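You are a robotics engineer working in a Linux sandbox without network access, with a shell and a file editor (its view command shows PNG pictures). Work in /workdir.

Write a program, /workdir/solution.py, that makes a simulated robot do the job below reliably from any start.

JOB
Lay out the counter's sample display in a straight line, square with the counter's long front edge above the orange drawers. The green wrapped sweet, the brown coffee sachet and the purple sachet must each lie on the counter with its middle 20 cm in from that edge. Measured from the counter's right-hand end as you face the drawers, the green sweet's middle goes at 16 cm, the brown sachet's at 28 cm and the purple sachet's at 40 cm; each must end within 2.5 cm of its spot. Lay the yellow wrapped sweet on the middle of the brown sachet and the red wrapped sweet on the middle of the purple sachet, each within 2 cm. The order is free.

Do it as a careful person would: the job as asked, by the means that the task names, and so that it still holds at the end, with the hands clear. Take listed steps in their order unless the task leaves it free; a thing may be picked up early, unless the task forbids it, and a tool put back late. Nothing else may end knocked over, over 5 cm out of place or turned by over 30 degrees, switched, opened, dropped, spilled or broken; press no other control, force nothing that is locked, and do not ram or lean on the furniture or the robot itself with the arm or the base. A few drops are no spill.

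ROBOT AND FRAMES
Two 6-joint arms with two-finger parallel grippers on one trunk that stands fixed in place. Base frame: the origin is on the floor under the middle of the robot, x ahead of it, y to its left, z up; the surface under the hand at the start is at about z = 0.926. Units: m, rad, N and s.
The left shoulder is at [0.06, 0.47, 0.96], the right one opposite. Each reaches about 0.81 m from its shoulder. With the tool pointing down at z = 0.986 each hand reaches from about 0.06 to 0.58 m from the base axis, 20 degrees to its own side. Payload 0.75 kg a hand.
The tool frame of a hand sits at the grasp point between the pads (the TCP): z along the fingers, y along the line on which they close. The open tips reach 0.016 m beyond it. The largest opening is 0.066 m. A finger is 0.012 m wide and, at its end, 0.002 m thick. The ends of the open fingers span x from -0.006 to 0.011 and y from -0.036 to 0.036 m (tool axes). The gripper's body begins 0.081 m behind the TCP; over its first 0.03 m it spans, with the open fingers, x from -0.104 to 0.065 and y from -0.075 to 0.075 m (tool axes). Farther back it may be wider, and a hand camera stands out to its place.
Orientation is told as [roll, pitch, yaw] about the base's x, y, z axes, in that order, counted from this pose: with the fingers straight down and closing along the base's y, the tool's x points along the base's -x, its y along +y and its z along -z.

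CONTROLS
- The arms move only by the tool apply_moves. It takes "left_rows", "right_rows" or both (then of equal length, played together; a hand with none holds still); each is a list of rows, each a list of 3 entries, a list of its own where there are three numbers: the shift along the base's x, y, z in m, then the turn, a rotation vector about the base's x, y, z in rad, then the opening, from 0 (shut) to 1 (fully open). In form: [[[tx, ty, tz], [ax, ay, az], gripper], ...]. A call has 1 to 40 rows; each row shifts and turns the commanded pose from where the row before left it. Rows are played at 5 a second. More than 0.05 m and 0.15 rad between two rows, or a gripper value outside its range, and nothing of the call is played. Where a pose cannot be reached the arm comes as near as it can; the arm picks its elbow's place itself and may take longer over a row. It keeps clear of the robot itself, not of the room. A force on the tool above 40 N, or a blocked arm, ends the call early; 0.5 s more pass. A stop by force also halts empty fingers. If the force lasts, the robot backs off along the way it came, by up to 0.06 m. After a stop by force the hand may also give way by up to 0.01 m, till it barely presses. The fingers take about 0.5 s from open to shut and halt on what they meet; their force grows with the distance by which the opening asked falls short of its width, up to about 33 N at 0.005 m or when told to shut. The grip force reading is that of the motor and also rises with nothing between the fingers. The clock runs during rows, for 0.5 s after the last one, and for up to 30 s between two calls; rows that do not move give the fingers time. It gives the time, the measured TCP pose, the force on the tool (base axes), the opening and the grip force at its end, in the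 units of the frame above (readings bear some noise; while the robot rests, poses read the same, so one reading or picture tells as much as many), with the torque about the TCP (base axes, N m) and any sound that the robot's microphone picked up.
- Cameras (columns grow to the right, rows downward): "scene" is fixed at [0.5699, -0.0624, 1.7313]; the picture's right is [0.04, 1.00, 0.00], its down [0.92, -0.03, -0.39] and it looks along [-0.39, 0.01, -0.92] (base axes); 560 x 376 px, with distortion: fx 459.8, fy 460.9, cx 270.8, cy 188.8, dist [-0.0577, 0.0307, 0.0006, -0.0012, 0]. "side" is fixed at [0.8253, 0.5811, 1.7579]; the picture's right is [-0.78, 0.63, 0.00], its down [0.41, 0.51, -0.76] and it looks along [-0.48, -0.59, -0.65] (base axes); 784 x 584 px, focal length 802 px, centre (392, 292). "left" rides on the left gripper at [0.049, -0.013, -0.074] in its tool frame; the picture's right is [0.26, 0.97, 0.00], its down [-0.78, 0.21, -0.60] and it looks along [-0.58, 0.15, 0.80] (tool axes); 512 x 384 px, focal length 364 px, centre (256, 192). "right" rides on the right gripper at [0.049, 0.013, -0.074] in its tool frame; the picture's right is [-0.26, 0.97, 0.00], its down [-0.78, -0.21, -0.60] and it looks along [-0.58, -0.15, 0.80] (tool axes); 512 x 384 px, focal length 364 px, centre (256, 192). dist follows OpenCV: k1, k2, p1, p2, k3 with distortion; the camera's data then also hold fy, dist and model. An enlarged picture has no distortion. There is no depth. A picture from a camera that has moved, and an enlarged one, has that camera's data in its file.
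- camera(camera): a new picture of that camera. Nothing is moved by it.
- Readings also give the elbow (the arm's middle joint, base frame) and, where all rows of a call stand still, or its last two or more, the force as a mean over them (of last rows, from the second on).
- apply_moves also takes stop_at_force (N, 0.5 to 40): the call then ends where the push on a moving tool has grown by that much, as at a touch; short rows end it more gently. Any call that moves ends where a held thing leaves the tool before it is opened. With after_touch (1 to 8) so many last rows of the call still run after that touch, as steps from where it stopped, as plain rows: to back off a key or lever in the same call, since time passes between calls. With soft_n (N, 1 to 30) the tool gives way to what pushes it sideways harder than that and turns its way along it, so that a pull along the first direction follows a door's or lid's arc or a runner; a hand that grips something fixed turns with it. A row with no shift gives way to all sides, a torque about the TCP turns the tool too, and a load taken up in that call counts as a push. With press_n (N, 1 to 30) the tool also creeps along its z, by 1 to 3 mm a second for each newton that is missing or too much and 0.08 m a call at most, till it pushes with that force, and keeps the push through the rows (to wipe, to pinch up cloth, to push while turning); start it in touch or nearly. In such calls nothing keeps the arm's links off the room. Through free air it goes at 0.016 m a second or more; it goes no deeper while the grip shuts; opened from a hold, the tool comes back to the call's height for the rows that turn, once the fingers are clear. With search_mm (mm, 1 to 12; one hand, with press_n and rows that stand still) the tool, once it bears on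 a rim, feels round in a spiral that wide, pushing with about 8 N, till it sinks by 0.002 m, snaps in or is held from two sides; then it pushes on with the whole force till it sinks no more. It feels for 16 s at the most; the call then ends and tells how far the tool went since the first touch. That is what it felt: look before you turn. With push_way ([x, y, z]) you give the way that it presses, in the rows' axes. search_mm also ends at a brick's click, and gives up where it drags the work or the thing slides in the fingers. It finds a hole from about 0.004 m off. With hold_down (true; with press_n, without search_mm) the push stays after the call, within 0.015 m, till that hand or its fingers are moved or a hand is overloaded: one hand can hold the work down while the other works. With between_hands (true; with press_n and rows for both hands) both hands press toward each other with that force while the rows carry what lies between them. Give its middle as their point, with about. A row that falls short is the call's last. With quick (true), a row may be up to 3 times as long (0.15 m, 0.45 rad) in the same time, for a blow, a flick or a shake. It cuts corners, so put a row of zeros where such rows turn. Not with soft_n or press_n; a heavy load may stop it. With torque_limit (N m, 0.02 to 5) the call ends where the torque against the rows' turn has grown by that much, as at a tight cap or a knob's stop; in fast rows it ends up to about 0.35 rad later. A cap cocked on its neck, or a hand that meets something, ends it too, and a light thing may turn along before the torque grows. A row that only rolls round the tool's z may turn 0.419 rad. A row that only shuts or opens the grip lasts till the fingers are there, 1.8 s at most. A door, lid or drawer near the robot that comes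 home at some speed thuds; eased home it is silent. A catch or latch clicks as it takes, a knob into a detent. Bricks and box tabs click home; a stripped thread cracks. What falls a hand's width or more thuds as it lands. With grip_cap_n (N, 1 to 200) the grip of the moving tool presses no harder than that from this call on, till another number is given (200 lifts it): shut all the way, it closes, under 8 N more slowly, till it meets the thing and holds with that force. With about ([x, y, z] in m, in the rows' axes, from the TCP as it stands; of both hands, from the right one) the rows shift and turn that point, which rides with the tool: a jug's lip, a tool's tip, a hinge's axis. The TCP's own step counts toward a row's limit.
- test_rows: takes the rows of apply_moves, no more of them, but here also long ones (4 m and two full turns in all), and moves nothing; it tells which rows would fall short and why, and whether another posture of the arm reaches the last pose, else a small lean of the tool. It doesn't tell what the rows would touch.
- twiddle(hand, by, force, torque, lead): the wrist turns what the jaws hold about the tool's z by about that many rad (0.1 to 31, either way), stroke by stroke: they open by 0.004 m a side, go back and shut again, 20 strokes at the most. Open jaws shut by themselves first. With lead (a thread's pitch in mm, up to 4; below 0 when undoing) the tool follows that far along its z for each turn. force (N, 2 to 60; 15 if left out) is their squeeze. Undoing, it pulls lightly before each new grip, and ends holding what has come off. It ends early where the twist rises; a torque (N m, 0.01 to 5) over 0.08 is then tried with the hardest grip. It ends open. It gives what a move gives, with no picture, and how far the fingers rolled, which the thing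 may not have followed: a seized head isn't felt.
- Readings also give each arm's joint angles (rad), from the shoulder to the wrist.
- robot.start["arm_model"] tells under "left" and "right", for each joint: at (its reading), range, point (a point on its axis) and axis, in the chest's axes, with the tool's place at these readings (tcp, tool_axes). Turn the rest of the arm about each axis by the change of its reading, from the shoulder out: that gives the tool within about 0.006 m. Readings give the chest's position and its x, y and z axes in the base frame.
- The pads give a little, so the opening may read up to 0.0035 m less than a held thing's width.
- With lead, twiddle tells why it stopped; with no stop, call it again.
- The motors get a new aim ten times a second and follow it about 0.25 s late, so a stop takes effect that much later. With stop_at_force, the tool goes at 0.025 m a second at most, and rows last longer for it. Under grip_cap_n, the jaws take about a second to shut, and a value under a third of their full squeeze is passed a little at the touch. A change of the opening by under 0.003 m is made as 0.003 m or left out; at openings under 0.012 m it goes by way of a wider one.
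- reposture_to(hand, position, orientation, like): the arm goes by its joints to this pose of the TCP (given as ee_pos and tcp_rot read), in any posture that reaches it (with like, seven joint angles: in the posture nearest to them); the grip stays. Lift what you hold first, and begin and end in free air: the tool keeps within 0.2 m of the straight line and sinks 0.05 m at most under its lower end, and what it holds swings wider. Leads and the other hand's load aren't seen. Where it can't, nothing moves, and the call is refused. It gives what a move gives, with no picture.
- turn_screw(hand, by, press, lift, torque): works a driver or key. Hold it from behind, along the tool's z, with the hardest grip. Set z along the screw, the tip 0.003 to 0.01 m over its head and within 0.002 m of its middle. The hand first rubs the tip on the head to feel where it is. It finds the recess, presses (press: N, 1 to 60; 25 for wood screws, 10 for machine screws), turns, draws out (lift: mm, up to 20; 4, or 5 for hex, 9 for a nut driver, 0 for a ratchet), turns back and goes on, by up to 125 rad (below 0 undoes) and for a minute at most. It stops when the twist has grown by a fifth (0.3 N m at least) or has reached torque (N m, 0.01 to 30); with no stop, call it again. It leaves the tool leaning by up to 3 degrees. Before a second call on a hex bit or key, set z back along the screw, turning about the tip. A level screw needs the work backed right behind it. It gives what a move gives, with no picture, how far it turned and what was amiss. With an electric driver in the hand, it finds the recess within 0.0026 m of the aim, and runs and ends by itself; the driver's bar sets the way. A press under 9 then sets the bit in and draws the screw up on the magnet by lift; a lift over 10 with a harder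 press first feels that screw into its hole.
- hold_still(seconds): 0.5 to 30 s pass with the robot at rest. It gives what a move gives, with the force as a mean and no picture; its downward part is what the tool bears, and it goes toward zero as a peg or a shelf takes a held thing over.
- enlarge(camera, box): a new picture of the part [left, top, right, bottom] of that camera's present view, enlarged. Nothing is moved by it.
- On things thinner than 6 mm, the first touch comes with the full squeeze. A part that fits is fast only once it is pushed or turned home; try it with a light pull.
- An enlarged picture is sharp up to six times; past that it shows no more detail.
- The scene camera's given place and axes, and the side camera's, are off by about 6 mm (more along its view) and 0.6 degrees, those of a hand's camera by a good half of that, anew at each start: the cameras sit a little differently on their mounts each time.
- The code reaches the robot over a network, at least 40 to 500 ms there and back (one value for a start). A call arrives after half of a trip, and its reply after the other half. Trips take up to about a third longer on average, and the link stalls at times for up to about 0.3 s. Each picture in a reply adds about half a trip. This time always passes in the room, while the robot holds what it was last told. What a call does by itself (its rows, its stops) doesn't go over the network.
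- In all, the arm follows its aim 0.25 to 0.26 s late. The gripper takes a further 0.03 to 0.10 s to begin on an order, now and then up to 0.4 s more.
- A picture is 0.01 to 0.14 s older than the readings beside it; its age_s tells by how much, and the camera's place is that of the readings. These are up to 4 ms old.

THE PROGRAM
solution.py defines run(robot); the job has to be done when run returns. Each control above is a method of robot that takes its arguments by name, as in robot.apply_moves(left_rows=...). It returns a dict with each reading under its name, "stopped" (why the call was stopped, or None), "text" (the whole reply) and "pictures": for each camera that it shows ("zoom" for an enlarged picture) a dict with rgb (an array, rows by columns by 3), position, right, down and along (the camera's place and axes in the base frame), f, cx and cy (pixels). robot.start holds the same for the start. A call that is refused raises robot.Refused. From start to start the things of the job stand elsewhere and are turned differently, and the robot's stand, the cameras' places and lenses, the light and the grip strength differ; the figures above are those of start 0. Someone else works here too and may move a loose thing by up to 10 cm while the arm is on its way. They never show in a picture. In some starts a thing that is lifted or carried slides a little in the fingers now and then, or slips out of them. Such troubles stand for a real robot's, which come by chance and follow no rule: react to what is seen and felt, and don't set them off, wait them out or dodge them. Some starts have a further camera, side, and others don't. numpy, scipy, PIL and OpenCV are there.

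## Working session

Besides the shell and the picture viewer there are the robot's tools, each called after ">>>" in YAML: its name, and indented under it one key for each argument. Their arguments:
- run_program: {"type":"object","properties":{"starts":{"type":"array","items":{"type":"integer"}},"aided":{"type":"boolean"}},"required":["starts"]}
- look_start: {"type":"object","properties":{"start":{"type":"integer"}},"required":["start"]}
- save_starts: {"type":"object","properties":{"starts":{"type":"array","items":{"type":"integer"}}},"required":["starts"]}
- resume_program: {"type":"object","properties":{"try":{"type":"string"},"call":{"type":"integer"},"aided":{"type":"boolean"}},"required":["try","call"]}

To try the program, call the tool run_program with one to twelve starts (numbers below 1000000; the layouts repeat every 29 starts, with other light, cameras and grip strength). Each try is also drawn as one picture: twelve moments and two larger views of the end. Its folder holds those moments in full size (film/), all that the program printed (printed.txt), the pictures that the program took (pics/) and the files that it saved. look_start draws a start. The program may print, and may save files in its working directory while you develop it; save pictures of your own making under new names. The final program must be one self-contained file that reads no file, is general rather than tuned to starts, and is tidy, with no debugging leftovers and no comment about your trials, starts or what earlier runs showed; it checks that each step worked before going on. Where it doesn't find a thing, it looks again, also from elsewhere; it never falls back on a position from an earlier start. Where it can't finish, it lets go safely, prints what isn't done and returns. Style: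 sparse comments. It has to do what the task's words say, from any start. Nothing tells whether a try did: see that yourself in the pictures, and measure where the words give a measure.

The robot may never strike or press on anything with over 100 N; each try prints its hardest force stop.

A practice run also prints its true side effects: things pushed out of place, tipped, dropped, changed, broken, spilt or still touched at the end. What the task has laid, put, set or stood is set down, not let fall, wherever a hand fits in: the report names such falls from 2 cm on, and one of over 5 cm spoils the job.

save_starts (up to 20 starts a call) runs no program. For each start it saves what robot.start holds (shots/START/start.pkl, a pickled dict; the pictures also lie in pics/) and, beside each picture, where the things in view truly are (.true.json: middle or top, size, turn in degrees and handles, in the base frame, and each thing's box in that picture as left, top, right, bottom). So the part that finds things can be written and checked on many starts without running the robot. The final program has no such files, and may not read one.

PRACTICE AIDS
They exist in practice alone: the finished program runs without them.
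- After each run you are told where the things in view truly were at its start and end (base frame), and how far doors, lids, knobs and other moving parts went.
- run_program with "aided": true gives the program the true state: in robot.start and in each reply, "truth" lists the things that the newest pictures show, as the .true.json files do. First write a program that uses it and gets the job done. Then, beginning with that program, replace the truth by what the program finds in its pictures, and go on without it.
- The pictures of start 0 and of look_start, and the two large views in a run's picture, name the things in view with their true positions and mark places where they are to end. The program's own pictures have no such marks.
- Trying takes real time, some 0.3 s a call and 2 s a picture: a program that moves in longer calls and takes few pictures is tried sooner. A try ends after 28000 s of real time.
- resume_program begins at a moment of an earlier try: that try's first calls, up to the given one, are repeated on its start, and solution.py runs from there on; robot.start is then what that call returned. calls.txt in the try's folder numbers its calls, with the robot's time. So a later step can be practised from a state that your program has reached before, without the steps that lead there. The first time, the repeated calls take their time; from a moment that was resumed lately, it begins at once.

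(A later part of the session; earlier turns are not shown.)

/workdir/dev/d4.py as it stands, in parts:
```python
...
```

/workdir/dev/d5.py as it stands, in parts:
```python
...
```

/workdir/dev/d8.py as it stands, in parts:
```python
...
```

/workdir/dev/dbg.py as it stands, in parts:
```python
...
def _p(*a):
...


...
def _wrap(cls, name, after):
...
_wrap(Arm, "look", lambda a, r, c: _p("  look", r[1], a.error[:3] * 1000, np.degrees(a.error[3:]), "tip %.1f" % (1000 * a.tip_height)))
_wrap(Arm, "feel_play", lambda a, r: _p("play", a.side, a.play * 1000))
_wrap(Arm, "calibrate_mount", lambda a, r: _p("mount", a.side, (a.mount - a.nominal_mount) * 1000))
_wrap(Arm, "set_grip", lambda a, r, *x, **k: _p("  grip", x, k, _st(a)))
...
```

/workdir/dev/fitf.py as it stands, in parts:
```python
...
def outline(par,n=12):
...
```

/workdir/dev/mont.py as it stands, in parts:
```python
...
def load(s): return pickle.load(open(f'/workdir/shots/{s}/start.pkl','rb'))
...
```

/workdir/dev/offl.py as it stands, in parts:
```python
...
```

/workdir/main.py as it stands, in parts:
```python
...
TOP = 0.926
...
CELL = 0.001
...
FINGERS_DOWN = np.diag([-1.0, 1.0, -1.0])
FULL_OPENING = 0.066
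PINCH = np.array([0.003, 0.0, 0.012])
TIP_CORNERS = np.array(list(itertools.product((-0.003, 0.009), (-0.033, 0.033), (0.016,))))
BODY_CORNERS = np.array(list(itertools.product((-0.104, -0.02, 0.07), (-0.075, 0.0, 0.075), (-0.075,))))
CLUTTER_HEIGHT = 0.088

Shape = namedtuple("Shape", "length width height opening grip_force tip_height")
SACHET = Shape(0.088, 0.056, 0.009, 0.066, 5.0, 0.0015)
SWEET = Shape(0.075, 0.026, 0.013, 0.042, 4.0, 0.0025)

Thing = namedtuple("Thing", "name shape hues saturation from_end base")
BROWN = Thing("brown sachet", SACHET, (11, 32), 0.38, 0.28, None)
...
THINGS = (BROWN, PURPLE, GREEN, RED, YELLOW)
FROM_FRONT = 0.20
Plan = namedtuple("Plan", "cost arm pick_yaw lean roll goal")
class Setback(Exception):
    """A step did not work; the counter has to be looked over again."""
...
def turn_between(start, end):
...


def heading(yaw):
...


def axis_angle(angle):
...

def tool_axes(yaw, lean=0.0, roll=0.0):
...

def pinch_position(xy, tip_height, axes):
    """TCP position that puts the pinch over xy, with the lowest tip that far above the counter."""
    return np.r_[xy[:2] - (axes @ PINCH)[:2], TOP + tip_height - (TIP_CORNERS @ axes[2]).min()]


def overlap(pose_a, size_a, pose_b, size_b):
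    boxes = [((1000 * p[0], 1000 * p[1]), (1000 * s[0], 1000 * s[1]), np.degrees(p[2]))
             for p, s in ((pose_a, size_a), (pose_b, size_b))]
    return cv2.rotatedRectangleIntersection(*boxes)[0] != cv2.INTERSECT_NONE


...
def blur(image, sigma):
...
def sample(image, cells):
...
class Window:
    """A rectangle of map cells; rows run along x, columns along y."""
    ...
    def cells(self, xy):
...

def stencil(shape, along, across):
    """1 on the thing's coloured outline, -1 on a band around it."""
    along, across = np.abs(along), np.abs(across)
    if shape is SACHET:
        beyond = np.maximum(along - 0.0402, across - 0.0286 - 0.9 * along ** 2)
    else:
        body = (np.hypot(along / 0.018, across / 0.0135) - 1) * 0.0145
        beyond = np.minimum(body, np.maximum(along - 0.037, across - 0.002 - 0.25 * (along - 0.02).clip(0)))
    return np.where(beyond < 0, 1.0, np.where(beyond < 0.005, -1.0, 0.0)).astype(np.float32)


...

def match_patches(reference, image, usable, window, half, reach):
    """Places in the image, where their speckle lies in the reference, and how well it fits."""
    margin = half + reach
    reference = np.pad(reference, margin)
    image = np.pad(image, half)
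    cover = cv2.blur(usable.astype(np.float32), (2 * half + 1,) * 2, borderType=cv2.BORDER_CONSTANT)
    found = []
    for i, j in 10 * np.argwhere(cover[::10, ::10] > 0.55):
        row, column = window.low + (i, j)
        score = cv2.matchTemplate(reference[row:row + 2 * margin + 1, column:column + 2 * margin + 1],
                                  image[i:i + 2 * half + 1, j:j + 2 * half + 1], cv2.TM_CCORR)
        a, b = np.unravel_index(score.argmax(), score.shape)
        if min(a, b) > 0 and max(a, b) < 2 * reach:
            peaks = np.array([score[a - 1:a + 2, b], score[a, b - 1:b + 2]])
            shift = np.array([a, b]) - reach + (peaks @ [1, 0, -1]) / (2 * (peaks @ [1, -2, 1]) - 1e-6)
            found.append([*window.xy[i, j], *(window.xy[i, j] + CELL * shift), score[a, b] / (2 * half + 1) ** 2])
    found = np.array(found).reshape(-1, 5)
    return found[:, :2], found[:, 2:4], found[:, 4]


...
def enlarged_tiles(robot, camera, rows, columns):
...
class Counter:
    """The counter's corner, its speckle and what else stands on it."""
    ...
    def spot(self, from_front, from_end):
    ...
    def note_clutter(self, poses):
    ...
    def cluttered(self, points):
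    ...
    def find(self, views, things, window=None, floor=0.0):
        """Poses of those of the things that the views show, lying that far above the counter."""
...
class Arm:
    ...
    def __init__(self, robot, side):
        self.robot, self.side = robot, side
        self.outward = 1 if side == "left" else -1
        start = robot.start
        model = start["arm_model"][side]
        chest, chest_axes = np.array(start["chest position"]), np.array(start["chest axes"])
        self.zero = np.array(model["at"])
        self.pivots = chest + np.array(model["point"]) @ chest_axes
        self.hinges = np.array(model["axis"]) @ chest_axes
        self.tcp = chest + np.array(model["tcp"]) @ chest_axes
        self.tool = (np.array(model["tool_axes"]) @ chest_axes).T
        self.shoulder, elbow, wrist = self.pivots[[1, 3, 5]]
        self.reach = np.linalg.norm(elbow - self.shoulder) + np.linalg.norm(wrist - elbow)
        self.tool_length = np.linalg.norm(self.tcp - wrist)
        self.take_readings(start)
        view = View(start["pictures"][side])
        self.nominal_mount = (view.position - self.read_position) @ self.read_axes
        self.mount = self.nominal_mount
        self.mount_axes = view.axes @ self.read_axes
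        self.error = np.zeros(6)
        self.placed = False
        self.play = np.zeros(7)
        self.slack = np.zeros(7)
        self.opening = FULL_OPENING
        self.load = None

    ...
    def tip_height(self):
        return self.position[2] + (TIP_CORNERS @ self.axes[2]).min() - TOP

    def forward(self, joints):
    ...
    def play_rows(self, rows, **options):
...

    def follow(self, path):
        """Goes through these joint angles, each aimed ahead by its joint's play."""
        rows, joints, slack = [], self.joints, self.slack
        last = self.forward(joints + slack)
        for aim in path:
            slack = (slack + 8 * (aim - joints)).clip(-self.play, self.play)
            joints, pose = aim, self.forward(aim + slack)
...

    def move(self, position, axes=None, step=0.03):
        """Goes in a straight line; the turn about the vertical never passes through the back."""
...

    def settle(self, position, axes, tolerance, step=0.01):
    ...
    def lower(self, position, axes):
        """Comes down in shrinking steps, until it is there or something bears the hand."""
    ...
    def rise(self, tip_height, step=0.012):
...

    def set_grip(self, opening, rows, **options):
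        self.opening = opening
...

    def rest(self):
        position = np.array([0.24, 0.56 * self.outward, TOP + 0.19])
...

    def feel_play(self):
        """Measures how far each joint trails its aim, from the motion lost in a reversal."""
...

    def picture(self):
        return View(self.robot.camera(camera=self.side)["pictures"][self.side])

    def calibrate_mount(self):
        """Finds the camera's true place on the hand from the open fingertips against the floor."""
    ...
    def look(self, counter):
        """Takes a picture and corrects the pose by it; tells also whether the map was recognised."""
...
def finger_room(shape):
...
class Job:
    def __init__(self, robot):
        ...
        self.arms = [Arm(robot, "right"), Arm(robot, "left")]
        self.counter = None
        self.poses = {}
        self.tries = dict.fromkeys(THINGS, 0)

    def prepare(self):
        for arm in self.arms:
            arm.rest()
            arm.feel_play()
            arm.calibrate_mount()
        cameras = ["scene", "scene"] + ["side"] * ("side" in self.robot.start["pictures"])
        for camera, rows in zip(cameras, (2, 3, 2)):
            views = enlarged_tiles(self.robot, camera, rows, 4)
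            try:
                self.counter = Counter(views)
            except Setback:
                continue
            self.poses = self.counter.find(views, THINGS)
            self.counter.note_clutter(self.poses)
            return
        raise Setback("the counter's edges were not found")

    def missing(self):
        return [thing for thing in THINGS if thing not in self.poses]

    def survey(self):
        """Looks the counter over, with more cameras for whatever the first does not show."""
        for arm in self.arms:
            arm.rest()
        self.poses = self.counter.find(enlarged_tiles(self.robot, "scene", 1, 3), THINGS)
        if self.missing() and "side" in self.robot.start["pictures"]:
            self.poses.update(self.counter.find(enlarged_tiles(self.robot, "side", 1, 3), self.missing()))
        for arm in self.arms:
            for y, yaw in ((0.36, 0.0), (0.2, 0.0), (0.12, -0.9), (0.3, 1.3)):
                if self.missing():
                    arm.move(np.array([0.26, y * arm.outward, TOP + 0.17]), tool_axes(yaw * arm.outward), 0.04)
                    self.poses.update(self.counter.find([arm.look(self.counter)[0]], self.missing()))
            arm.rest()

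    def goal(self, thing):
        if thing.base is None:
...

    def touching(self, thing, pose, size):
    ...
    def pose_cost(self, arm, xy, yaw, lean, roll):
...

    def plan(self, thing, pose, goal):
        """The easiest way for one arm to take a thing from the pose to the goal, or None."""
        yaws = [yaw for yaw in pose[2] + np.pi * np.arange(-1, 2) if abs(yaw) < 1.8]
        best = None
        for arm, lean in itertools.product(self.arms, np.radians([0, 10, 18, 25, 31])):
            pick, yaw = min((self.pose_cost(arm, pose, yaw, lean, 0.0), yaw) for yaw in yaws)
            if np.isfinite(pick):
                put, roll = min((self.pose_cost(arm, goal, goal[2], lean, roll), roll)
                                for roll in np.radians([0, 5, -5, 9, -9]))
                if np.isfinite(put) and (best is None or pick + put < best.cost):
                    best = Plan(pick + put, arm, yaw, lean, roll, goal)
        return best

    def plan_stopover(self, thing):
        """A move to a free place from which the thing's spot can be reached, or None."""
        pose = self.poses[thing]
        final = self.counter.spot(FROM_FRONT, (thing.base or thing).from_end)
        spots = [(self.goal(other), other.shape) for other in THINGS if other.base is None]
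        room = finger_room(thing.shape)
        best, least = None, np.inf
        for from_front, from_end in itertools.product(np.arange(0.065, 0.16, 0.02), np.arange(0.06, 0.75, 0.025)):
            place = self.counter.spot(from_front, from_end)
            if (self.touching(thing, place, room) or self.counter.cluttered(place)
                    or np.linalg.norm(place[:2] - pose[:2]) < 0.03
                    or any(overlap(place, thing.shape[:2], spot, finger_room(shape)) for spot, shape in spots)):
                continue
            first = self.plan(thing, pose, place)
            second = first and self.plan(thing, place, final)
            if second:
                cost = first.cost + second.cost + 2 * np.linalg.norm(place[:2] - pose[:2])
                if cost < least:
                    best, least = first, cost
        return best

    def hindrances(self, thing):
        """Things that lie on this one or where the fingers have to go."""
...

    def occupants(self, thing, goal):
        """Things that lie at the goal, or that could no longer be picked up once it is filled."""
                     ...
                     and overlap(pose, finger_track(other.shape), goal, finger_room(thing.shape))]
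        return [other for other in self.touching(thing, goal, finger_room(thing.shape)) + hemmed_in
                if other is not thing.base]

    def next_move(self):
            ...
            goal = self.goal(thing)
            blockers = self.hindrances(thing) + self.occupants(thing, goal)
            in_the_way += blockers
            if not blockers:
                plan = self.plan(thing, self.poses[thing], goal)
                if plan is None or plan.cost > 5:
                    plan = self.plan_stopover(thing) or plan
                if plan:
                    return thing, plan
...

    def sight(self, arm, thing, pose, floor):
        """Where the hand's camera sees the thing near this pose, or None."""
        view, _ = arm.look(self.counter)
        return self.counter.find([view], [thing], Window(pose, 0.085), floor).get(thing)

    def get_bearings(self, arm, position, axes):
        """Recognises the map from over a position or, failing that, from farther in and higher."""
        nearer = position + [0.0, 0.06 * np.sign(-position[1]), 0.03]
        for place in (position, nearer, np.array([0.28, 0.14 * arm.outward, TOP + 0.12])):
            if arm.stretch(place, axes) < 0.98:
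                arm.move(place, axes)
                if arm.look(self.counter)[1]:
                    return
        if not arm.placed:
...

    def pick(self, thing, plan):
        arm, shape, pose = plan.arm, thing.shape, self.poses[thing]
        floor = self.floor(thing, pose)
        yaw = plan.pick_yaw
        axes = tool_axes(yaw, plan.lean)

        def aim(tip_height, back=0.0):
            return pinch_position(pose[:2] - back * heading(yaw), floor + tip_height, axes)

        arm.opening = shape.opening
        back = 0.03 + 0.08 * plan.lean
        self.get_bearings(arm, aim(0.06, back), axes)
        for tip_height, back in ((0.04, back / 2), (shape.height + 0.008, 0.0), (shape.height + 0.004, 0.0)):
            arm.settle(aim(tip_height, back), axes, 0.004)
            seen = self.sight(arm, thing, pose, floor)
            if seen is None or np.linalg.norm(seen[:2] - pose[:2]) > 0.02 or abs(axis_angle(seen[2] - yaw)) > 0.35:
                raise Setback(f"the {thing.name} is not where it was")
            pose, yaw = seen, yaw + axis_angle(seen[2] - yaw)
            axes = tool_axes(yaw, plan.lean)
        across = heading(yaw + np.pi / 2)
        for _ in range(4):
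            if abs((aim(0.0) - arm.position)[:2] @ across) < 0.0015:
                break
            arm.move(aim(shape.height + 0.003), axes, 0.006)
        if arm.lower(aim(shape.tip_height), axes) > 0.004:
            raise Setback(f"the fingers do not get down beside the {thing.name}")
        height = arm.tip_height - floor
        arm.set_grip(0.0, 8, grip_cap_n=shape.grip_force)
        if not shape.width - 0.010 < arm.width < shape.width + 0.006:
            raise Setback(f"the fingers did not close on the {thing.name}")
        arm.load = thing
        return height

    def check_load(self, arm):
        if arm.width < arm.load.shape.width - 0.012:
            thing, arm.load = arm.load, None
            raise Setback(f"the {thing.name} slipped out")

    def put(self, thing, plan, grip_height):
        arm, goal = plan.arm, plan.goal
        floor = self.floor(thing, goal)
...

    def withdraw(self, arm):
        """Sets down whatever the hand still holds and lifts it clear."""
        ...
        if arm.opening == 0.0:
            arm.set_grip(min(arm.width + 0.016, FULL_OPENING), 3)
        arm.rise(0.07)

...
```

View /workdir/out/a.png

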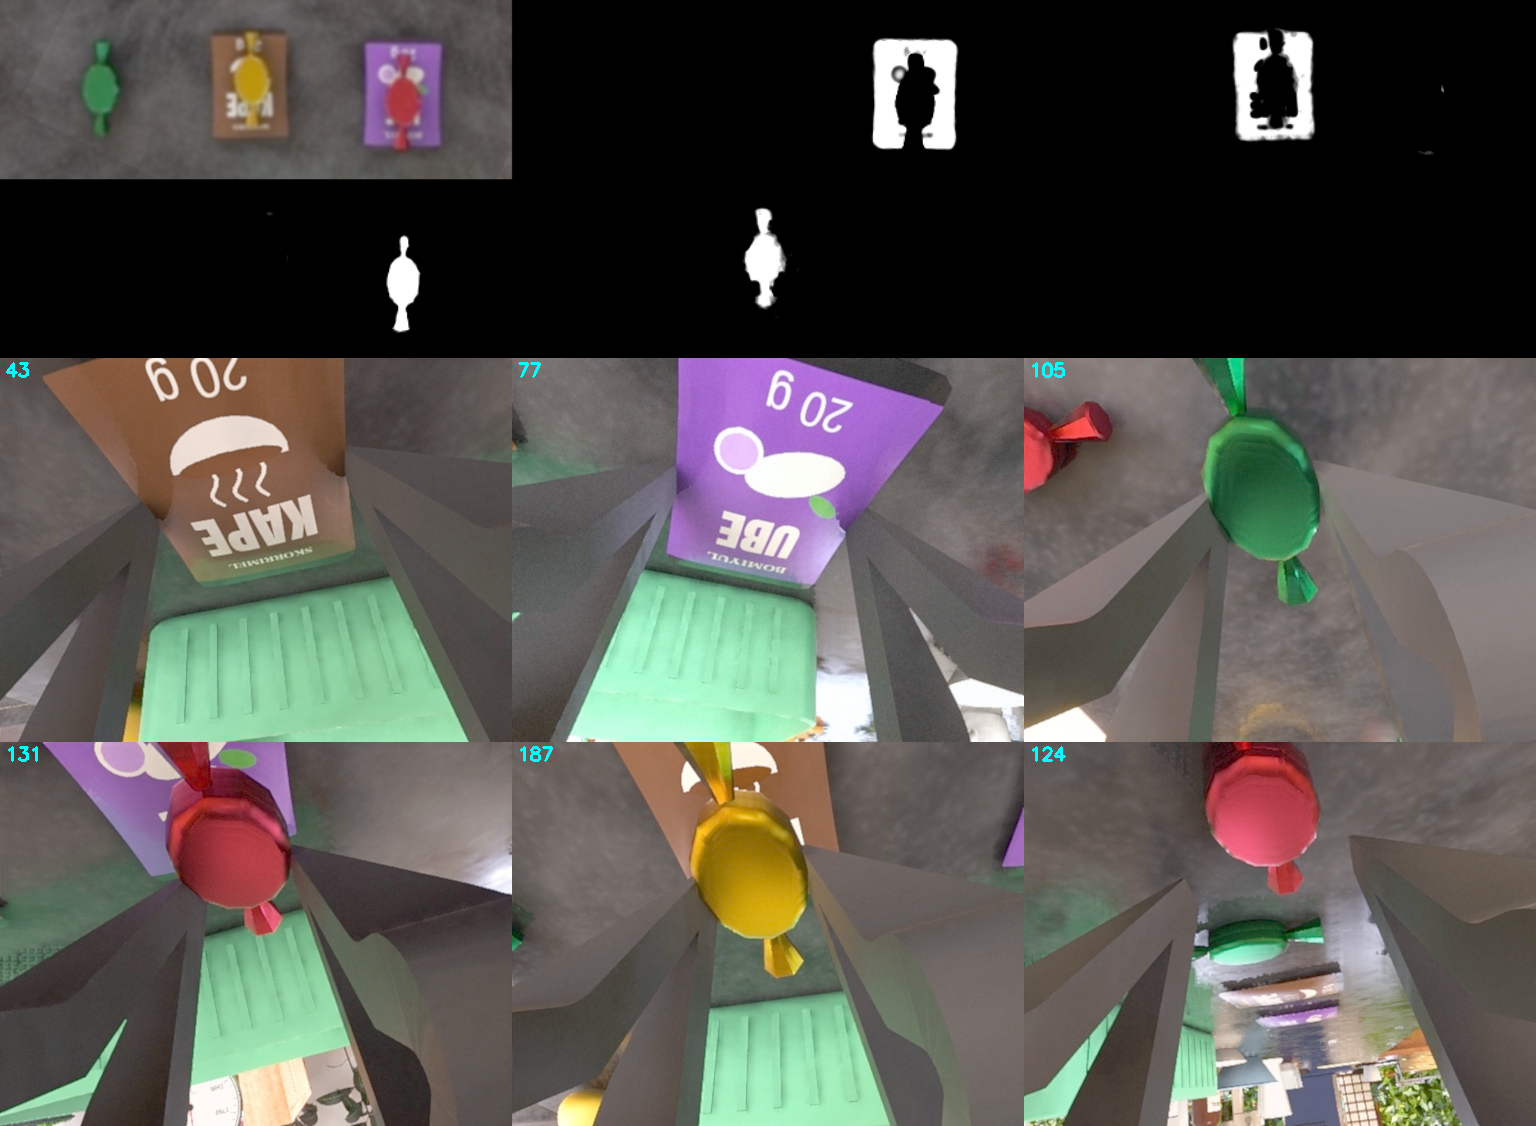

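```bash
cd /workdir && cp main.py dev/main_v1.py && python3 - <<'E'
s=open('main.py').read()
def sub(a,b):
    global s
    assert s.count(a)==1,(s.count(a),a)
    s=s.replace(a,b)
def between(a,b,new):
    global s
    i=s.index(a); j=s.index(b,i)
    s=s[:i]+new+s[j:]

sub('TIP_CORNERS = np.array(list(itertools.product((-0.003, 0.009), (-0.033, 0.033), (0.016,))))\n',
    'TIP_CORNERS = np.array(list(itertools.product((-0.003, 0.009), (-0.5, 0.5), (0.016,))))\n')
sub('CLUTTER_HEIGHT = 0.088\n','''CLUTTER_HEIGHT = 0.088

# A soft joint sags and sticks by an angle that grows with the lever of the hand's weight.
SAG_PER_LEVER = 0.05
PLAY_PER_LEVER = 0.03
PLAY_UNLOADED = np.array([0.002, 0.006, 0.002, 0.0005, 0.004, 0.004, 0.002])
''')
sub('SACHET = Shape(0.088, 0.056, 0.009, 0.066, 5.0, 0.0015)','SACHET = Shape(0.088, 0.056, 0.009, 0.066, 5.0, 0.0022)')
sub('SWEET = Shape(0.075, 0.026, 0.013, 0.042, 4.0, 0.0025)','SWEET = Shape(0.075, 0.026, 0.013, 0.042, 4.0, 0.0032)')
between('def pinch_position(','def overlap(','''def tip_depth(axes, opening):
    """How far the lowest corner of the fingertips lies below the TCP."""
    return -(TIP_CORNERS * [1, opening, 1] @ axes[2]).min()


def pinch_position(xy, tip_height, axes, opening=0.0):
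    """TCP position that puts the pinch over xy, with the lowest tip that far above the counter."""
    return np.r_[xy[:2] - (axes @ PINCH)[:2], TOP + tip_height + tip_depth(axes, opening)]


''')
between('def stencil(','def match_patches(','''def beyond_outline(shape, along, across):
    """How far points lie outside a thing's coloured outline."""
    along, across = np.abs(along), np.abs(across)
    if shape is SACHET:
        return np.maximum(along - 0.0402, across - 0.0286 - 0.9 * along ** 2)
    body = (np.hypot(along / 0.018, across / 0.0135) - 1) * 0.0145
    twists = np.maximum(along - 0.037, across - 0.002 - 0.25 * (along - 0.02).clip(0))
    return np.minimum(body, twists)


def stencil(beyond):
    """1 on a band inside the outline and -1 on one outside; the middle may be printed on or covered."""
    return ((-0.010 < beyond) & (beyond < 0)).astype(np.float32) - ((0 <= beyond) & (beyond < 0.007))


def fit_outline(shape, colour, seen, window):
    """Pose (x, y, yaw of the long axis) of the outline that fits the colour best, or None."""
    evidence = (colour - 0.15) * seen
    coarse = blur(evidence, 1.5)[::2, ::2]
    u, v = 2 * CELL * (np.indices((61, 61)) - 30)
    best, pose = -np.inf, None
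    for yaw in np.radians(np.arange(-90, 90, 10)):
        c, s = heading(yaw)
        kernel = stencil(beyond_outline(shape, c * u + s * v, c * v - s * u))
        score = cv2.filter2D(coarse, -1, kernel, borderType=cv2.BORDER_CONSTANT)
        i, j = np.unravel_index(score.argmax(), score.shape)
        if score[i, j] > best:
            best, pose = score[i, j], np.r_[window.xy[2 * i, 2 * j], yaw]

    u, v = CELL * (np.indices((100, 80)).reshape(2, -1) - [[49.5], [39.5]])
    beyond = beyond_outline(shape, u, v)
    u, v, beyond = np.array([u, v, beyond])[:, stencil(beyond) != 0]

    def under(image, pose):
        c, s = heading(pose[2])
        return sample(image, window.cells(pose[:2] + np.c_[c * u - s * v, s * u + c * v]))

    fine, sign = blur(evidence, 1.0), stencil(beyond)
    simplex = pose + np.r_[np.zeros((1, 3)), np.diag([0.002, 0.002, 0.08])]
    pose = minimize(lambda p: -under(fine, p) @ sign, pose, method="Nelder-Mead",
                    options={"initial_simplex": simplex, "xatol": 2e-4, "fatol": 0.5}).x
    visible, shown = under(seen.astype(np.float32), pose) > 0.5, under(colour, pose)
    inside, around = beyond < -0.001, beyond > 0.003
    if visible[inside].mean() < 0.4 or visible[around].mean() < 0.2:
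        return None
    if shown[visible & inside].mean() - shown[visible & around].mean() < 0.45:
        return None
    return np.r_[pose[:2], axis_angle(pose[2])]


''')
sub('''        self.play = np.zeros(7)
        self.slack = np.zeros(7)
''','''        self.slack = np.zeros(7)
''')
sub('return self.position[2] + (TIP_CORNERS @ self.axes[2]).min() - TOP','return self.position[2] - tip_depth(self.axes, self.width) - TOP')
between('    def follow(self, path):','    def move(self','''    def lag(self, joints):
        """Each joint's sag, and half the width of the band in which it sticks."""
        lever = self.forward(joints)[2][2]
        return SAG_PER_LEVER * lever, PLAY_UNLOADED + PLAY_PER_LEVER * np.abs(lever)

    def follow(self, path, relax=False):
        """Goes through these joint angles; slack is where each joint's aim stands in its band."""
        rows, joints, slack = [], self.joints, self.slack
        sag, play = self.lag(joints)
        last = self.forward(joints + sag + slack * play)
        for aim in path:
            sag, play = self.lag(aim)
            slack = np.zeros(7) if relax else (slack + 10 * (aim - joints) / play).clip(-1, 1)
            joints, pose = aim, self.forward(aim + sag + slack * play)
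            shift, rotvec = pose[0] - last[0], turn_between(last[1], pose[1])
            parts = int(max(np.linalg.norm(shift) / 0.048, np.linalg.norm(rotvec) / 0.145)) + 1
            rows += [(shift / parts, rotvec / parts)] * parts
            last = pose
        self.play_rows(rows + [STILL])
        self.slack = (slack + (joints - self.joints) / play).clip(-1, 1)

''')
sub('FULL_OPENING = 0.066\n','FULL_OPENING = 0.066\nSTILL = (np.zeros(3), np.zeros(3))\n')
between('    def set_grip(','    def rest(','''    def set_grip(self, opening, **options):
        """Opens or shuts the fingers, with the joints relaxed so that the hand does not creep."""
        self.follow([self.joints], relax=True)
        self.opening = opening
        for _ in range(4):
            before = self.width
            self.play_rows([STILL] * 3, **options)
            if abs(self.width - before) < 0.0007 or abs(self.width - opening) < 0.002:
                return

''')
between('    def feel_play(','    def picture(','')
sub('            arm.feel_play()\n','')

between('    def prepare(self):','    def goal(self','''    def prepare(self):
        """Gets the arms out of the way and maps the counter with the first camera that can."""
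        for arm in self.arms:
            arm.rest()
            arm.calibrate_mount()
        for self.camera, rows in (("scene", 2), ("scene", 3), ("side", 2)):
            if self.camera in self.robot.start["pictures"]:
                views = enlarged_tiles(self.robot, self.camera, rows, 4)
                try:
                    self.counter = Counter(views)
                except Setback:
                    continue
                self.poses = self.counter.find(views, THINGS)
                self.counter.note_clutter(self.poses)
                return
        raise Setback("the counter's edges were not found")

    def missing(self):
        return [thing for thing in THINGS if thing not in self.poses]

    def survey(self):
        """Looks the counter over, then with the hands' cameras for whatever is still missing."""
        for arm in self.arms:
            arm.rest()
        self.poses = self.counter.find(enlarged_tiles(self.robot, self.camera, 1, 3), THINGS)
        for arm in self.arms:
            for y, yaw in ((0.36, 0.0), (0.2, 0.0), (0.12, -0.9), (0.3, 1.3)):
                if self.missing():
                    arm.move(np.array([0.26, y * arm.outward, TOP + 0.17]), tool_axes(yaw * arm.outward), 0.04)
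                    self.poses.update(self.counter.find([arm.look(self.counter)[0]], self.missing()))
            arm.rest()

''')
sub('''        self.counter = None
        self.poses''','''        self.camera = None
        self.counter = None
        self.poses''')
between('    def plan(self, thing','    def hindrances(','''    def plan(self, thing, pose, goal):
        """The easiest way for one arm to take a thing from the pose to the goal, or None."""
        pick_yaws = [yaw for yaw in pose[2] + np.pi * np.arange(-1, 2) if abs(yaw) < 1.8]
        turns = (0.0, np.pi / 2, -np.pi / 2) if thing.base is not None and self.floor(thing, goal) else (0.0,)
        best = None
        for arm, lean in itertools.product(self.arms, np.radians([0, 10, 18, 25, 31])):
            pick, pick_yaw = min((self.pose_cost(arm, pose, yaw, lean, 0.0), yaw) for yaw in pick_yaws)
            if np.isfinite(pick):
                put, yaw, roll = min((self.pose_cost(arm, goal, yaw, lean, roll), yaw, roll)
                                     for yaw in self.counter.yaw + np.array(turns)
                                     for roll in np.radians([0, 5, -5, 9, -9]))
                if np.isfinite(put) and (best is None or pick + put < best.cost):
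                    best = Plan(pick + put, arm, pick_yaw, lean, roll, np.r_[goal[:2], yaw])
        return best

    def plan_stopover(self, thing):
        """A move to a free place from which the thing's spot can be reached, costed with that second move."""
        pose = self.poses[thing]
        final = self.counter.spot(FROM_FRONT, (thing.base or thing).from_end)
        spots = [(self.goal(other), other.shape) for other in THINGS if other.base is None]
        best = None
        for from_front, from_end in itertools.product(np.arange(0.065, 0.16, 0.02), np.arange(0.06, 0.75, 0.025)):
            place = self.counter.spot(from_front, from_end)
            way = np.linalg.norm(place[:2] - pose[:2])
            if (way < 0.03 or self.occupants(thing, place) or self.counter.cluttered(place)
                    or any(overlap(place, thing.shape[:2], spot, finger_room(shape)) for spot, shape in spots)):
                continue
            first = self.plan(thing, pose, place)
            second = first and self.plan(thing, place, final)
            if second and (best is None or first.cost + second.cost + way + 1 < best.cost):
                best = first._replace(cost=first.cost + second.cost + way + 1)
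        return best

''')
sub('''        return [other for other in self.touching(thing, goal, finger_room(thing.shape)) + hemmed_in
                if other is not thing.base]
''','''        return self.touching(thing, goal, finger_room(thing.shape)) + hemmed_in
''')
sub('''            blockers = self.hindrances(thing) + self.occupants(thing, goal)
''','''            blockers = self.hindrances(thing) + [other for other in self.occupants(thing, goal) if other is not thing.base]
''')
sub('''                if plan is None or plan.cost > 5:
                    plan = self.plan_stopover(thing) or plan
''','''                if plan is None or plan.cost > 2.5:
                    plan = min(filter(None, (plan, self.plan_stopover(thing))), key=lambda p: p.cost, default=None)
''')
between('    def sight(self','    def get_bearings(','''    def sight(self, arm, thing, pose, floor):
        """The pose as corrected by the hand's camera, which is less sure along the thing than across it."""
        view, _ = arm.look(self.counter)
        seen = self.counter.find([view], [thing], Window(pose, 0.085), floor).get(thing)
        if seen is None and self.tries[thing] > 2:
            return pose
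        if seen is None or np.linalg.norm(seen[:2] - pose[:2]) > 0.02 or abs(axis_angle(seen[2] - pose[2])) > 0.35:
            raise Setback(f"the {thing.name} is not where it was")
        along = (seen[:2] - pose[:2]) @ heading(pose[2])
        doubt = along if abs(along) < 0.011 else 0.0
        return np.r_[seen[:2] - doubt * heading(pose[2]), pose[2] + axis_angle(seen[2] - pose[2])]

''')
between('    def pick(self','    def withdraw(','''    def pick(self, thing, plan):
        """Takes the thing; returns how far the fingertips are above its underside."""
        arm, shape = plan.arm, thing.shape
        pose = np.r_[self.poses[thing][:2], plan.pick_yaw]
        floor = self.floor(thing, pose)

        def aim(tip_height, back=0.0):
            axes = tool_axes(pose[2], plan.lean)
            return pinch_position(pose[:2] - back * heading(pose[2]), floor + tip_height, axes), axes

        arm.opening = shape.opening
        back = 0.03 + 0.08 * plan.lean
        self.get_bearings(arm, *aim(0.06, back))
        for tip_height, back in ((0.04, back / 2), (shape.height + 0.008, 0.0)):
            arm.settle(*aim(tip_height, back), 0.004)
            pose = self.sight(arm, thing, pose, floor)
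        for _ in range(4):
            position, axes = aim(shape.height + 0.003)
            arm.move(position, axes, 0.006)
            if abs((position - arm.position) @ axes[:, 1]) < 0.0015:
                break
        if arm.lower(*aim(shape.tip_height)) > 0.003:
            raise Setback(f"the fingers do not get down beside the {thing.name}")
        arm.set_grip(0.0, grip_cap_n=shape.grip_force)
        if not shape.width - 0.010 < arm.width < shape.width + 0.006:
            raise Setback(f"the fingers did not close on the {thing.name}")
        arm.load = thing
        return arm.tip_height - floor

    def check_load(self, arm):
        if arm.width < arm.load.shape.width - 0.012:
            thing, arm.load = arm.load, None
            raise Setback(f"the {thing.name} slipped out")

    def highest_on_way(self, thing, goal):
        start = self.poses[thing]
        way = goal[:2] - start[:2]
        lane = np.r_[start[:2] + way / 2, np.arctan2(way[1], way[0])]
        passed = self.touching(thing, lane, (np.linalg.norm(way) + 0.11, 0.11))
        return max((other.shape.height + self.floor(other, self.poses[other]) for other in passed), default=0.0)

    def put(self, thing, plan, grip_height):
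        """Carries the thing low, so that a slip does no harm, and sets it down."""
        arm, goal = plan.arm, plan.goal
        axes = tool_axes(goal[2], plan.lean, plan.roll)

        def aim(underside):
            return pinch_position(goal, underside + grip_height, axes, thing.shape.width), axes

        floor = self.floor(thing, goal)
        carry_height = self.highest_on_way(thing, goal) + 0.013
        arm.rise(carry_height + grip_height, 0.008)
        self.check_load(arm)
        arm.move(*aim(carry_height), 0.018)
        self.check_load(arm)
        arm.look(self.counter)
        arm.settle(*aim(floor + 0.01), 0.003)
        self.check_load(arm)
        arm.lower(*aim(floor))
        self.let_go(arm)

    def let_go(self, arm):
        thing, arm.load = arm.load, None
        arm.set_grip(thing.shape.opening)
        arm.rise(0.04, 0.008)

''')
sub("arm.set_grip(min(arm.width + 0.016, FULL_OPENING), 3)","arm.set_grip(min(arm.width + 0.016, FULL_OPENING))")
open('main.py','w').write(s)
d=open('dev/dbg.py').read()
d=d.replace('''_wrap(Arm, "feel_play", lambda a, r: _p("play", a.side, a.play * 1000))\n''','')
open('dev/dbg.py','w').write(d)
E
python3 dev/offl.py; python3 dev/d5.py; (cd dev; python3 d8.py); python3 dev/d4.py | awk '{print}' | grep -c None
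```

```text
0 [-2.3 -5. ] -0.1 b 3,5,0 | p 2,7,0 | g -0,6,89 | r 0,1,89 | y -1,3,88 t 1.6 1.6
3 [2.5 6. ] 0.7 b 4,-4,-1 | p 6,-5,-1 | g 6,-4,88 | r 4,-3,89 | y 5,-3,-91 t 1.5 1.7
5 [ -5.1 -15. ] -0.2 b -0,-2,0 | p 1,-5,0 | g -1,-1,89 | r -1,-1,89 | y -1,-1,88 t 1.5 1.7
6 [ 2.2 14. ] 0.2 b 2,2,-0 | p 2,2,-0 | g 1,2,89 | r 1,1,89 | y 1,2,89 t 1.5 1.7
8 [-5.8  7. ] 0.0 b -0,-5,-0 | p -0,-6,-0 | g -1,-4,90 | r -1,-2,90 | y -1,-3,89 t 1.5 1.7
9 [ 0. -3.] -0.0 b 2,1,0 | p 1,1,0 | g 1,-0,89 | r 2,-2,90 | y 1,-1,89 t 1.5 1.7
10 [ 3.1 -1. ] 0.4 b 0,-1,-0 | p 1,-1,-0 | g 0,-3,-90 | r -0,-3,90 | y -1,-3,-90 t 1.5 1.7
11 [11.5 -9.7] 0.6 b 1,2,-1 | p 2,3,0 | g -0,-1,89 | r 2,-4,89 | y 1,-2,-91 t 1.5 1.7
12 [ 13.3 -10. ] 0.2 b 0,3,-0 | p 1,3,-0 | g 1,0,90 | r 2,-2,90 | y -0,-1,88 t 1.5 1.7
13 [ 2.2 13. ] 0.2 b 1,-1,1 | p 1,0,-0 | g 1,-2,90 | r 1,-3,90 | y -0,-3,89 t 1.5 1.7
14 [-4.5  5. ] -0.3 b 1,-2,0 | p 0,-3,0 | g -0,-3,89 | r -1,-4,90 | y -0,-3,88 t 1.5 1.7
21 [16.  15.7] 0.1 b -1,-5,-0 | p -0,-4,-0 | g -1,-4,90 | r -0,-3,90 | y -1,-4,89 t 1.5 1.6
1 [8. 4.] -0.0 b 1,1,0 | p 0,0,-0 | g 1,0,89 | r 0,-1,90 | y 1,-2,90 t 2.5 2.3
2 [-9.5  4. ] -0.3 b 3,1,-1 | p 4,1,0 | g 3,1,89 | r 4,-1,90 | y 4,-0,90 t 2.5 2.3
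7 [4.5 4. ] -0.3 b 1,2,0 | p 2,4,0 | g 1,3,89 | r 0,-0,89 | y 1,1,90 t 2.5 2.3
4 [17.7  1.1] 0.4 b 3,-2,-0 | p 2,-2,-0 | g 3,-3,90 | r 2,-3,-90 | y 3,-3,-90 t 2.5 2.3
0 g:R y89 l10 r0 c0.4 | b*:L y0 l18 r0 c2.5 | b:R y0 l18 r0 c0.6 | p:L y0 l18 r0 c0.8 | r:R y-91 l31 r-9 c2.4 | y:R y89 l18 r0 c0.6 t0.3
1 g*:R y89 l18 r0 c1.7 | b:L y0 l31 r-9 c2.2 | p:L y0 l10 r0 c0.3 | r*:R y89 l31 r0 c2.6 | g:R y0 l0 r0 c0.0 | r:L y0 l0 r0 c0.3 | y:R y89 l25 r0 c1.0 t0.8
2 b:R y0 l31 r0 c2.4 | p:L y0 l18 r0 c0.8 | g:R y-91 l0 r0 c0.0 | r:R y89 l31 r-9 c2.4 | y:R y89 l18 r0 c0.6 t0.0
3 g:R y89 l10 r0 c0.3 | b*:L y0 l0 r0 c2.1 | b:R y0 l18 r0 c0.6 | p:L y0 l18 r0 c0.8 | r:R y89 l31 r-9 c2.4 | y:R y-91 l10 r0 c0.6 t0.3
4 b:R y0 l31 r0 c2.0 | p:L y0 l18 r0 c0.8 | g:R y-91 l0 r0 c0.0 | r:R y89 l31 r-9 c2.4 | y:R y-91 l18 r0 c0.6 t0.0
5 b:L y0 l31 r-9 c3.7 | p:L y0 l18 r0 c0.7 | g:R y89 l10 r0 c0.4 | r*:R y89 l31 r0 c3.4 | r:L y0 l25 r0 c1.0 | y:R y89 l31 r-5 c1.8 t0.5
6 b*:L y0 l10 r0 c2.1 | b:R y0 l18 r0 c0.6 | p:L y0 l18 r0 c0.8 | g:R y-91 l0 r0 c0.0 | r:R y89 l31 r-9 c2.4 | y:R y89 l18 r0 c0.6 t0.2
7 b:R y0 l31 r0 c1.1 | p:L y0 l18 r0 c0.8 | r:R y89 l31 r-9 c2.4 | y:R y-91 l18 r0 c0.6 | g:R y-91 l0 r0 c0.0 t0.0
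8 b:L y0 l25 r0 c1.1 | p:L y0 l0 r0 c0.0 | y:R y89 l31 r0 c1.8 | g:R y89 l18 r0 c0.6 | r*:R y89 l0 r0 c2.0 | r:L y0 l18 r0 c0.7 t0.7
9 b*:L y0 l18 r0 c4.1 | b:R y0 l31 r0 c2.1 | p:L y0 l18 r0 c0.8 | g:R y-91 l0 r0 c0.0 | r:R y89 l31 r-9 c2.4 | y:R y89 l18 r0 c0.6 t0.2
10 b:L y0 l31 r-9 c2.2 | p:L y0 l10 r0 c0.3 | g:R y-91 l0 r0 c0.3 | r*:R y-91 l10 r0 c2.1 | r:L y0 l10 r0 c0.3 | y:R y89 l25 r0 c1.0 t0.7
11 b:L y0 l31 r-9 c3.7 | p:L y0 l18 r0 c0.7 | g:R y89 l10 r0 c0.4 | r*:R y89 l10 r0 c2.9 | r:L y0 l25 r0 c1.1 | y:R y89 l31 r-5 c1.8 t0.6
12 b:R y0 l18 r0 c0.9 | p:L y0 l18 r0 c0.8 | g:R y-91 l0 r0 c0.0 | r:R y89 l31 r-9 c2.5 | y:R y-91 l18 r0 c0.6 t0.0
13 b*:L y0 l18 r0 c3.4 | b:R y0 l31 r0 c1.6 | p:L y0 l31 r0 c1.2 | g:R y-91 l0 r0 c0.0 | r*:R y-91 l25 r0 c3.4 | r:L y0 l31 r0 c1.2 | y:R y89 l25 r0 c1.0 t0.5
14 b*:L y0 l0 r0 c2.2 | b:R y0 l31 r0 c1.1 | p:L y0 l18 r0 c0.8 | g:R y-91 l0 r0 c0.0 | r:R y89 l31 r-9 c2.4 | y:R y89 l18 r0 c0.6 t0.2
15 g:R y-91 l0 r0 c0.0 | y*:R y-91 l0 r0 c1.8 | b:R y0 l31 r0 c1.4 | p:L y0 l18 r0 c0.8 | r:R y-91 l31 r-9 c2.4 | y:R y0 l18 r0 c0.6 t0.3
16 g:R y-91 l0 r0 c0.0 | y*:R y-91 l0 r0 c1.7 | b*:L y0 l0 r0 c2.1 | b:R y0 l18 r0 c0.6 | p:L y0 l18 r0 c0.8 | r:R y89 l31 r-9 c2.4 | y:R y0 l18 r0 c0.6 t0.4
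17 g:R y89 l18 r0 c0.8 | b*:L y0 l0 r0 c2.0 | b:R y0 l18 r0 c0.6 | p:L y0 l18 r0 c0.8 | r:R y-91 l31 r-9 c2.4 | y:R y-91 l18 r0 c0.6 t0.3
18 b:L y0 l31 r-9 c3.7 | p:L y0 l18 r0 c0.7 | g:R y89 l10 r0 c0.4 | r*:R y89 l10 r0 c3.0 | r:L y0 l25 r0 c1.1 | y:R y-91 l31 r-5 c1.8 t0.6
19 b:L y0 l31 r-9 c2.2 | p:L y0 l10 r0 c0.3 | g:R y-91 l0 r0 c0.1 | r*:R y89 l0 r0 c2.1 | r:L y0 l18 r0 c0.7 | y:R y-91 l25 r0 c1.0 t0.4
20 b:L y0 l31 r-9 c3.7 | p:L y0 l18 r0 c0.7 | g:R y89 l10 r0 c0.4 | r*:R y89 l31 r0 c3.6 | r:L y0 l18 r0 c0.7 | y:R y89 l31 r-5 c1.8 t0.5
21 b:R y0 l31 r0 c3.2 | p:L y0 l31 r-9 c2.6 | r:R y89 l31 r-9 c2.3 | y*:R y-91 l0 r0 c1.7 | g:R y-91 l0 r0 c0.0 | y:R y0 l18 r0 c0.6 t1.1
22 b:L y0 l31 r-9 c3.7 | p:L y0 l18 r0 c0.7 | g:R y-91 l10 r0 c0.4 | r*:R y89 l10 r0 c3.0 | r:L y0 l25 r0 c1.1 | y:R y89 l31 r-5 c1.8 t0.5
23 g:R y-91 l0 r0 c0.0 | b:R y0 l31 r0 c1.2 | p:L y0 l31 r-5 c1.7 | r:R y89 l31 r0 c1.1 | y:R y-91 l0 r0 c0.0 t0.0
24 b:L y0 l31 r-9 c3.7 | p:L y0 l18 r0 c0.7 | g:R y89 l10 r0 c0.4 | r*:R y89 l10 r0 c2.9 | r:L y0 l25 r0 c1.1 | y:R y89 l31 r-5 c1.8 t0.6
25 b*:L y0 l0 r0 c2.0 | b:R y0 l18 r0 c0.6 | p:L y0 l18 r0 c0.8 | g:R y-91 l0 r0 c0.0 | r:R y89 l31 r-9 c2.4 | y:R y-91 l10 r0 c0.6 t0.1
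26 b:L y0 l31 r-9 c2.2 | p:L y0 l10 r0 c0.3 | g:R y-91 l0 r0 c0.0 | r*:R y89 l0 r0 c2.0 | r:L y0 l18 r0 c0.7 | y:R y89 l25 r0 c1.0 t0.3
27 b*:L y0 l0 r0 c2.0 | b:R y0 l18 r0 c0.6 | p:L y0 l18 r0 c0.8 | r:R y89 l31 r-9 c2.4 | y:R y-91 l18 r0 c0.6 | g:R y-91 l0 r0 c0.0 t0.2
28 b:R y0 l25 r0 c1.0 | p:L y0 l18 r0 c0.8 | g:R y-91 l0 r0 c0.0 | r:R y89 l31 r-9 c2.4 | y:R y-91 l18 r0 c0.6 t0.0
purple sachet [ 0.4  0.  -0. ]
brown sachet [ 0.4 -0.1  0. ]
red sweet [ 0.4  0.  -0. ]
yellow sweet [ 0.4 -0.1  0. ]
[(375, 560, 3), (375, 560, 3), (375, 560, 3)] [837.0, 813.0, 788.9]
7
```

```bash
cd /workdir && cat main.py dev/dbg.py > solution.py && cat > dev/sm.py <<'E'
import sys,re,glob
for d in sys.argv[1:]:
  for f in sorted(glob.glob(f'/workdir/runs/{d}*/notes.txt')):
    L=open(f).read().split('\n'); print('==',f.split('/')[-2],L[-2][:12])
    for l in L:
        if re.search(r'MOVE|SETBACK|STOPPED|SOUND|REFUSED|Trace|look False|SURVEY.*None',l): print('  ',l[:150])
    print('  ',[l for l in L if 'SURVEY' in l][-1])
E
```

```text
(no output)
```

>>> run_program:
  starts: [5,21]

```text
start 5: the program ran to its end; ended at 352 s after 213 calls; force stops 0; side effects: none; picture: runs/009_start5/film.png
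truly, at the start (base frame, m): coffee sachet middle [0.337, 0.071, 0.93], turned -90.0 degrees; ube powder sachet middle [0.321, 0.259, 0.93], turned -90.0 degrees; wrapped polvoron middle [0.369, -0.036, 0.932], turned -90.0 degrees; wrapped polvoron middle [0.312, -0.05, 0.932], turned -90.0 degrees; wrapped polvoron middle [0.383, -0.165, 0.932], turned -90.0 degrees; calamansi middle [0.627, -0.066, 0.943], turned -137.0 degrees; calamansi middle [0.626, 0.035, 0.943], turned -75.0 degrees; calamansi middle [0.633, -0.025, 0.943], turned 57.0 degrees; calamansi middle [0.645, 0.067, 0.943], turned 105.0 degrees; calamansi middle [0.656, 0.098, 0.943], turned 157.0 degrees; calamansi middle [0.648, 0.009, 0.943], turned -124.0 degrees; calamansi middle [0.663, 0.038, 0.943], turned -169.0 degrees; calamansi middle [0.666, -0.029, 0.943], turned -139.0 degrees; calamansi middle [0.681, -0.059, 0.943], turned -4.0 degrees; calamansi middle [0.681, 0.068, 0.943], turned -125.0 degrees; calamansi middle [0.683, 0.121, 0.943], turned 60.0 degrees
truly, at the end (base frame, m): coffee sachet middle [0.483, -0.021, 0.93], turned -96.0 degrees; ube powder sachet middle [0.482, 0.102, 0.93], turned -90.0 degrees; wrapped polvoron middle [0.481, -0.14, 0.932], turned -180.0 degrees; wrapped polvoron middle [0.483, -0.021, 0.941], turned -91.0 degrees; wrapped polvoron middle [0.482, 0.1, 0.941], turned 180.0 degrees
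Looking again: the brown sachet is not where it was
The display is laid out.

start 21: the program ran to its end; ended at 348 s after 226 calls; force stops 0; side effects: none; picture: runs/009_start21/film.png
truly, at the start (base frame, m): coffee sachet middle [0.439, 0.018, 0.93], turned -90.0 degrees; ube powder sachet middle [0.326, 0.161, 0.93], turned -90.0 degrees; wrapped polvoron middle [0.307, -0.126, 0.932], turned -90.0 degrees; wrapped polvoron middle [0.345, -0.087, 0.932], turned -90.0 degrees; wrapped polvoron middle [0.303, -0.331, 0.932], turned -90.0 degrees; calamansi middle [0.627, -0.166, 0.943], turned -137.0 degrees; calamansi middle [0.633, -0.125, 0.943], turned 57.0 degrees; calamansi middle [0.626, -0.065, 0.943], turned -75.0 degrees; calamansi middle [0.648, -0.091, 0.943], turned -124.0 degrees; calamansi middle [0.644, -0.033, 0.943], turned 105.0 degrees; calamansi middle [0.666, -0.129, 0.943], turned -139.0 degrees; calamansi middle [0.656, -0.002, 0.943], turned 157.0 degrees; juice dish middle [0.64, 0.22, 0.937], turned -90.0 degrees; calamansi middle [0.681, -0.159, 0.943], turned -4.0 degrees; calamansi middle [0.663, -0.061, 0.943], turned -169.0 degrees; calamansi middle [0.681, -0.099, 0.943], turned -59.0 degrees
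truly, at the end (base frame, m): coffee sachet middle [0.483, -0.116, 0.93], turned -90.0 degrees; ube powder sachet middle [0.471, 0.003, 0.93], turned -95.0 degrees; wrapped polvoron middle [0.482, -0.238, 0.932], turned 0.0 degrees; wrapped polvoron middle [0.486, -0.114, 0.941], turned 0.0 degrees; wrapped polvoron middle [0.471, 0.006, 0.941], turned -93.0 degrees
Looking again: the brown sachet is not where it was
Looking again: the brown sachet is not where it was
The display is laid out.
```

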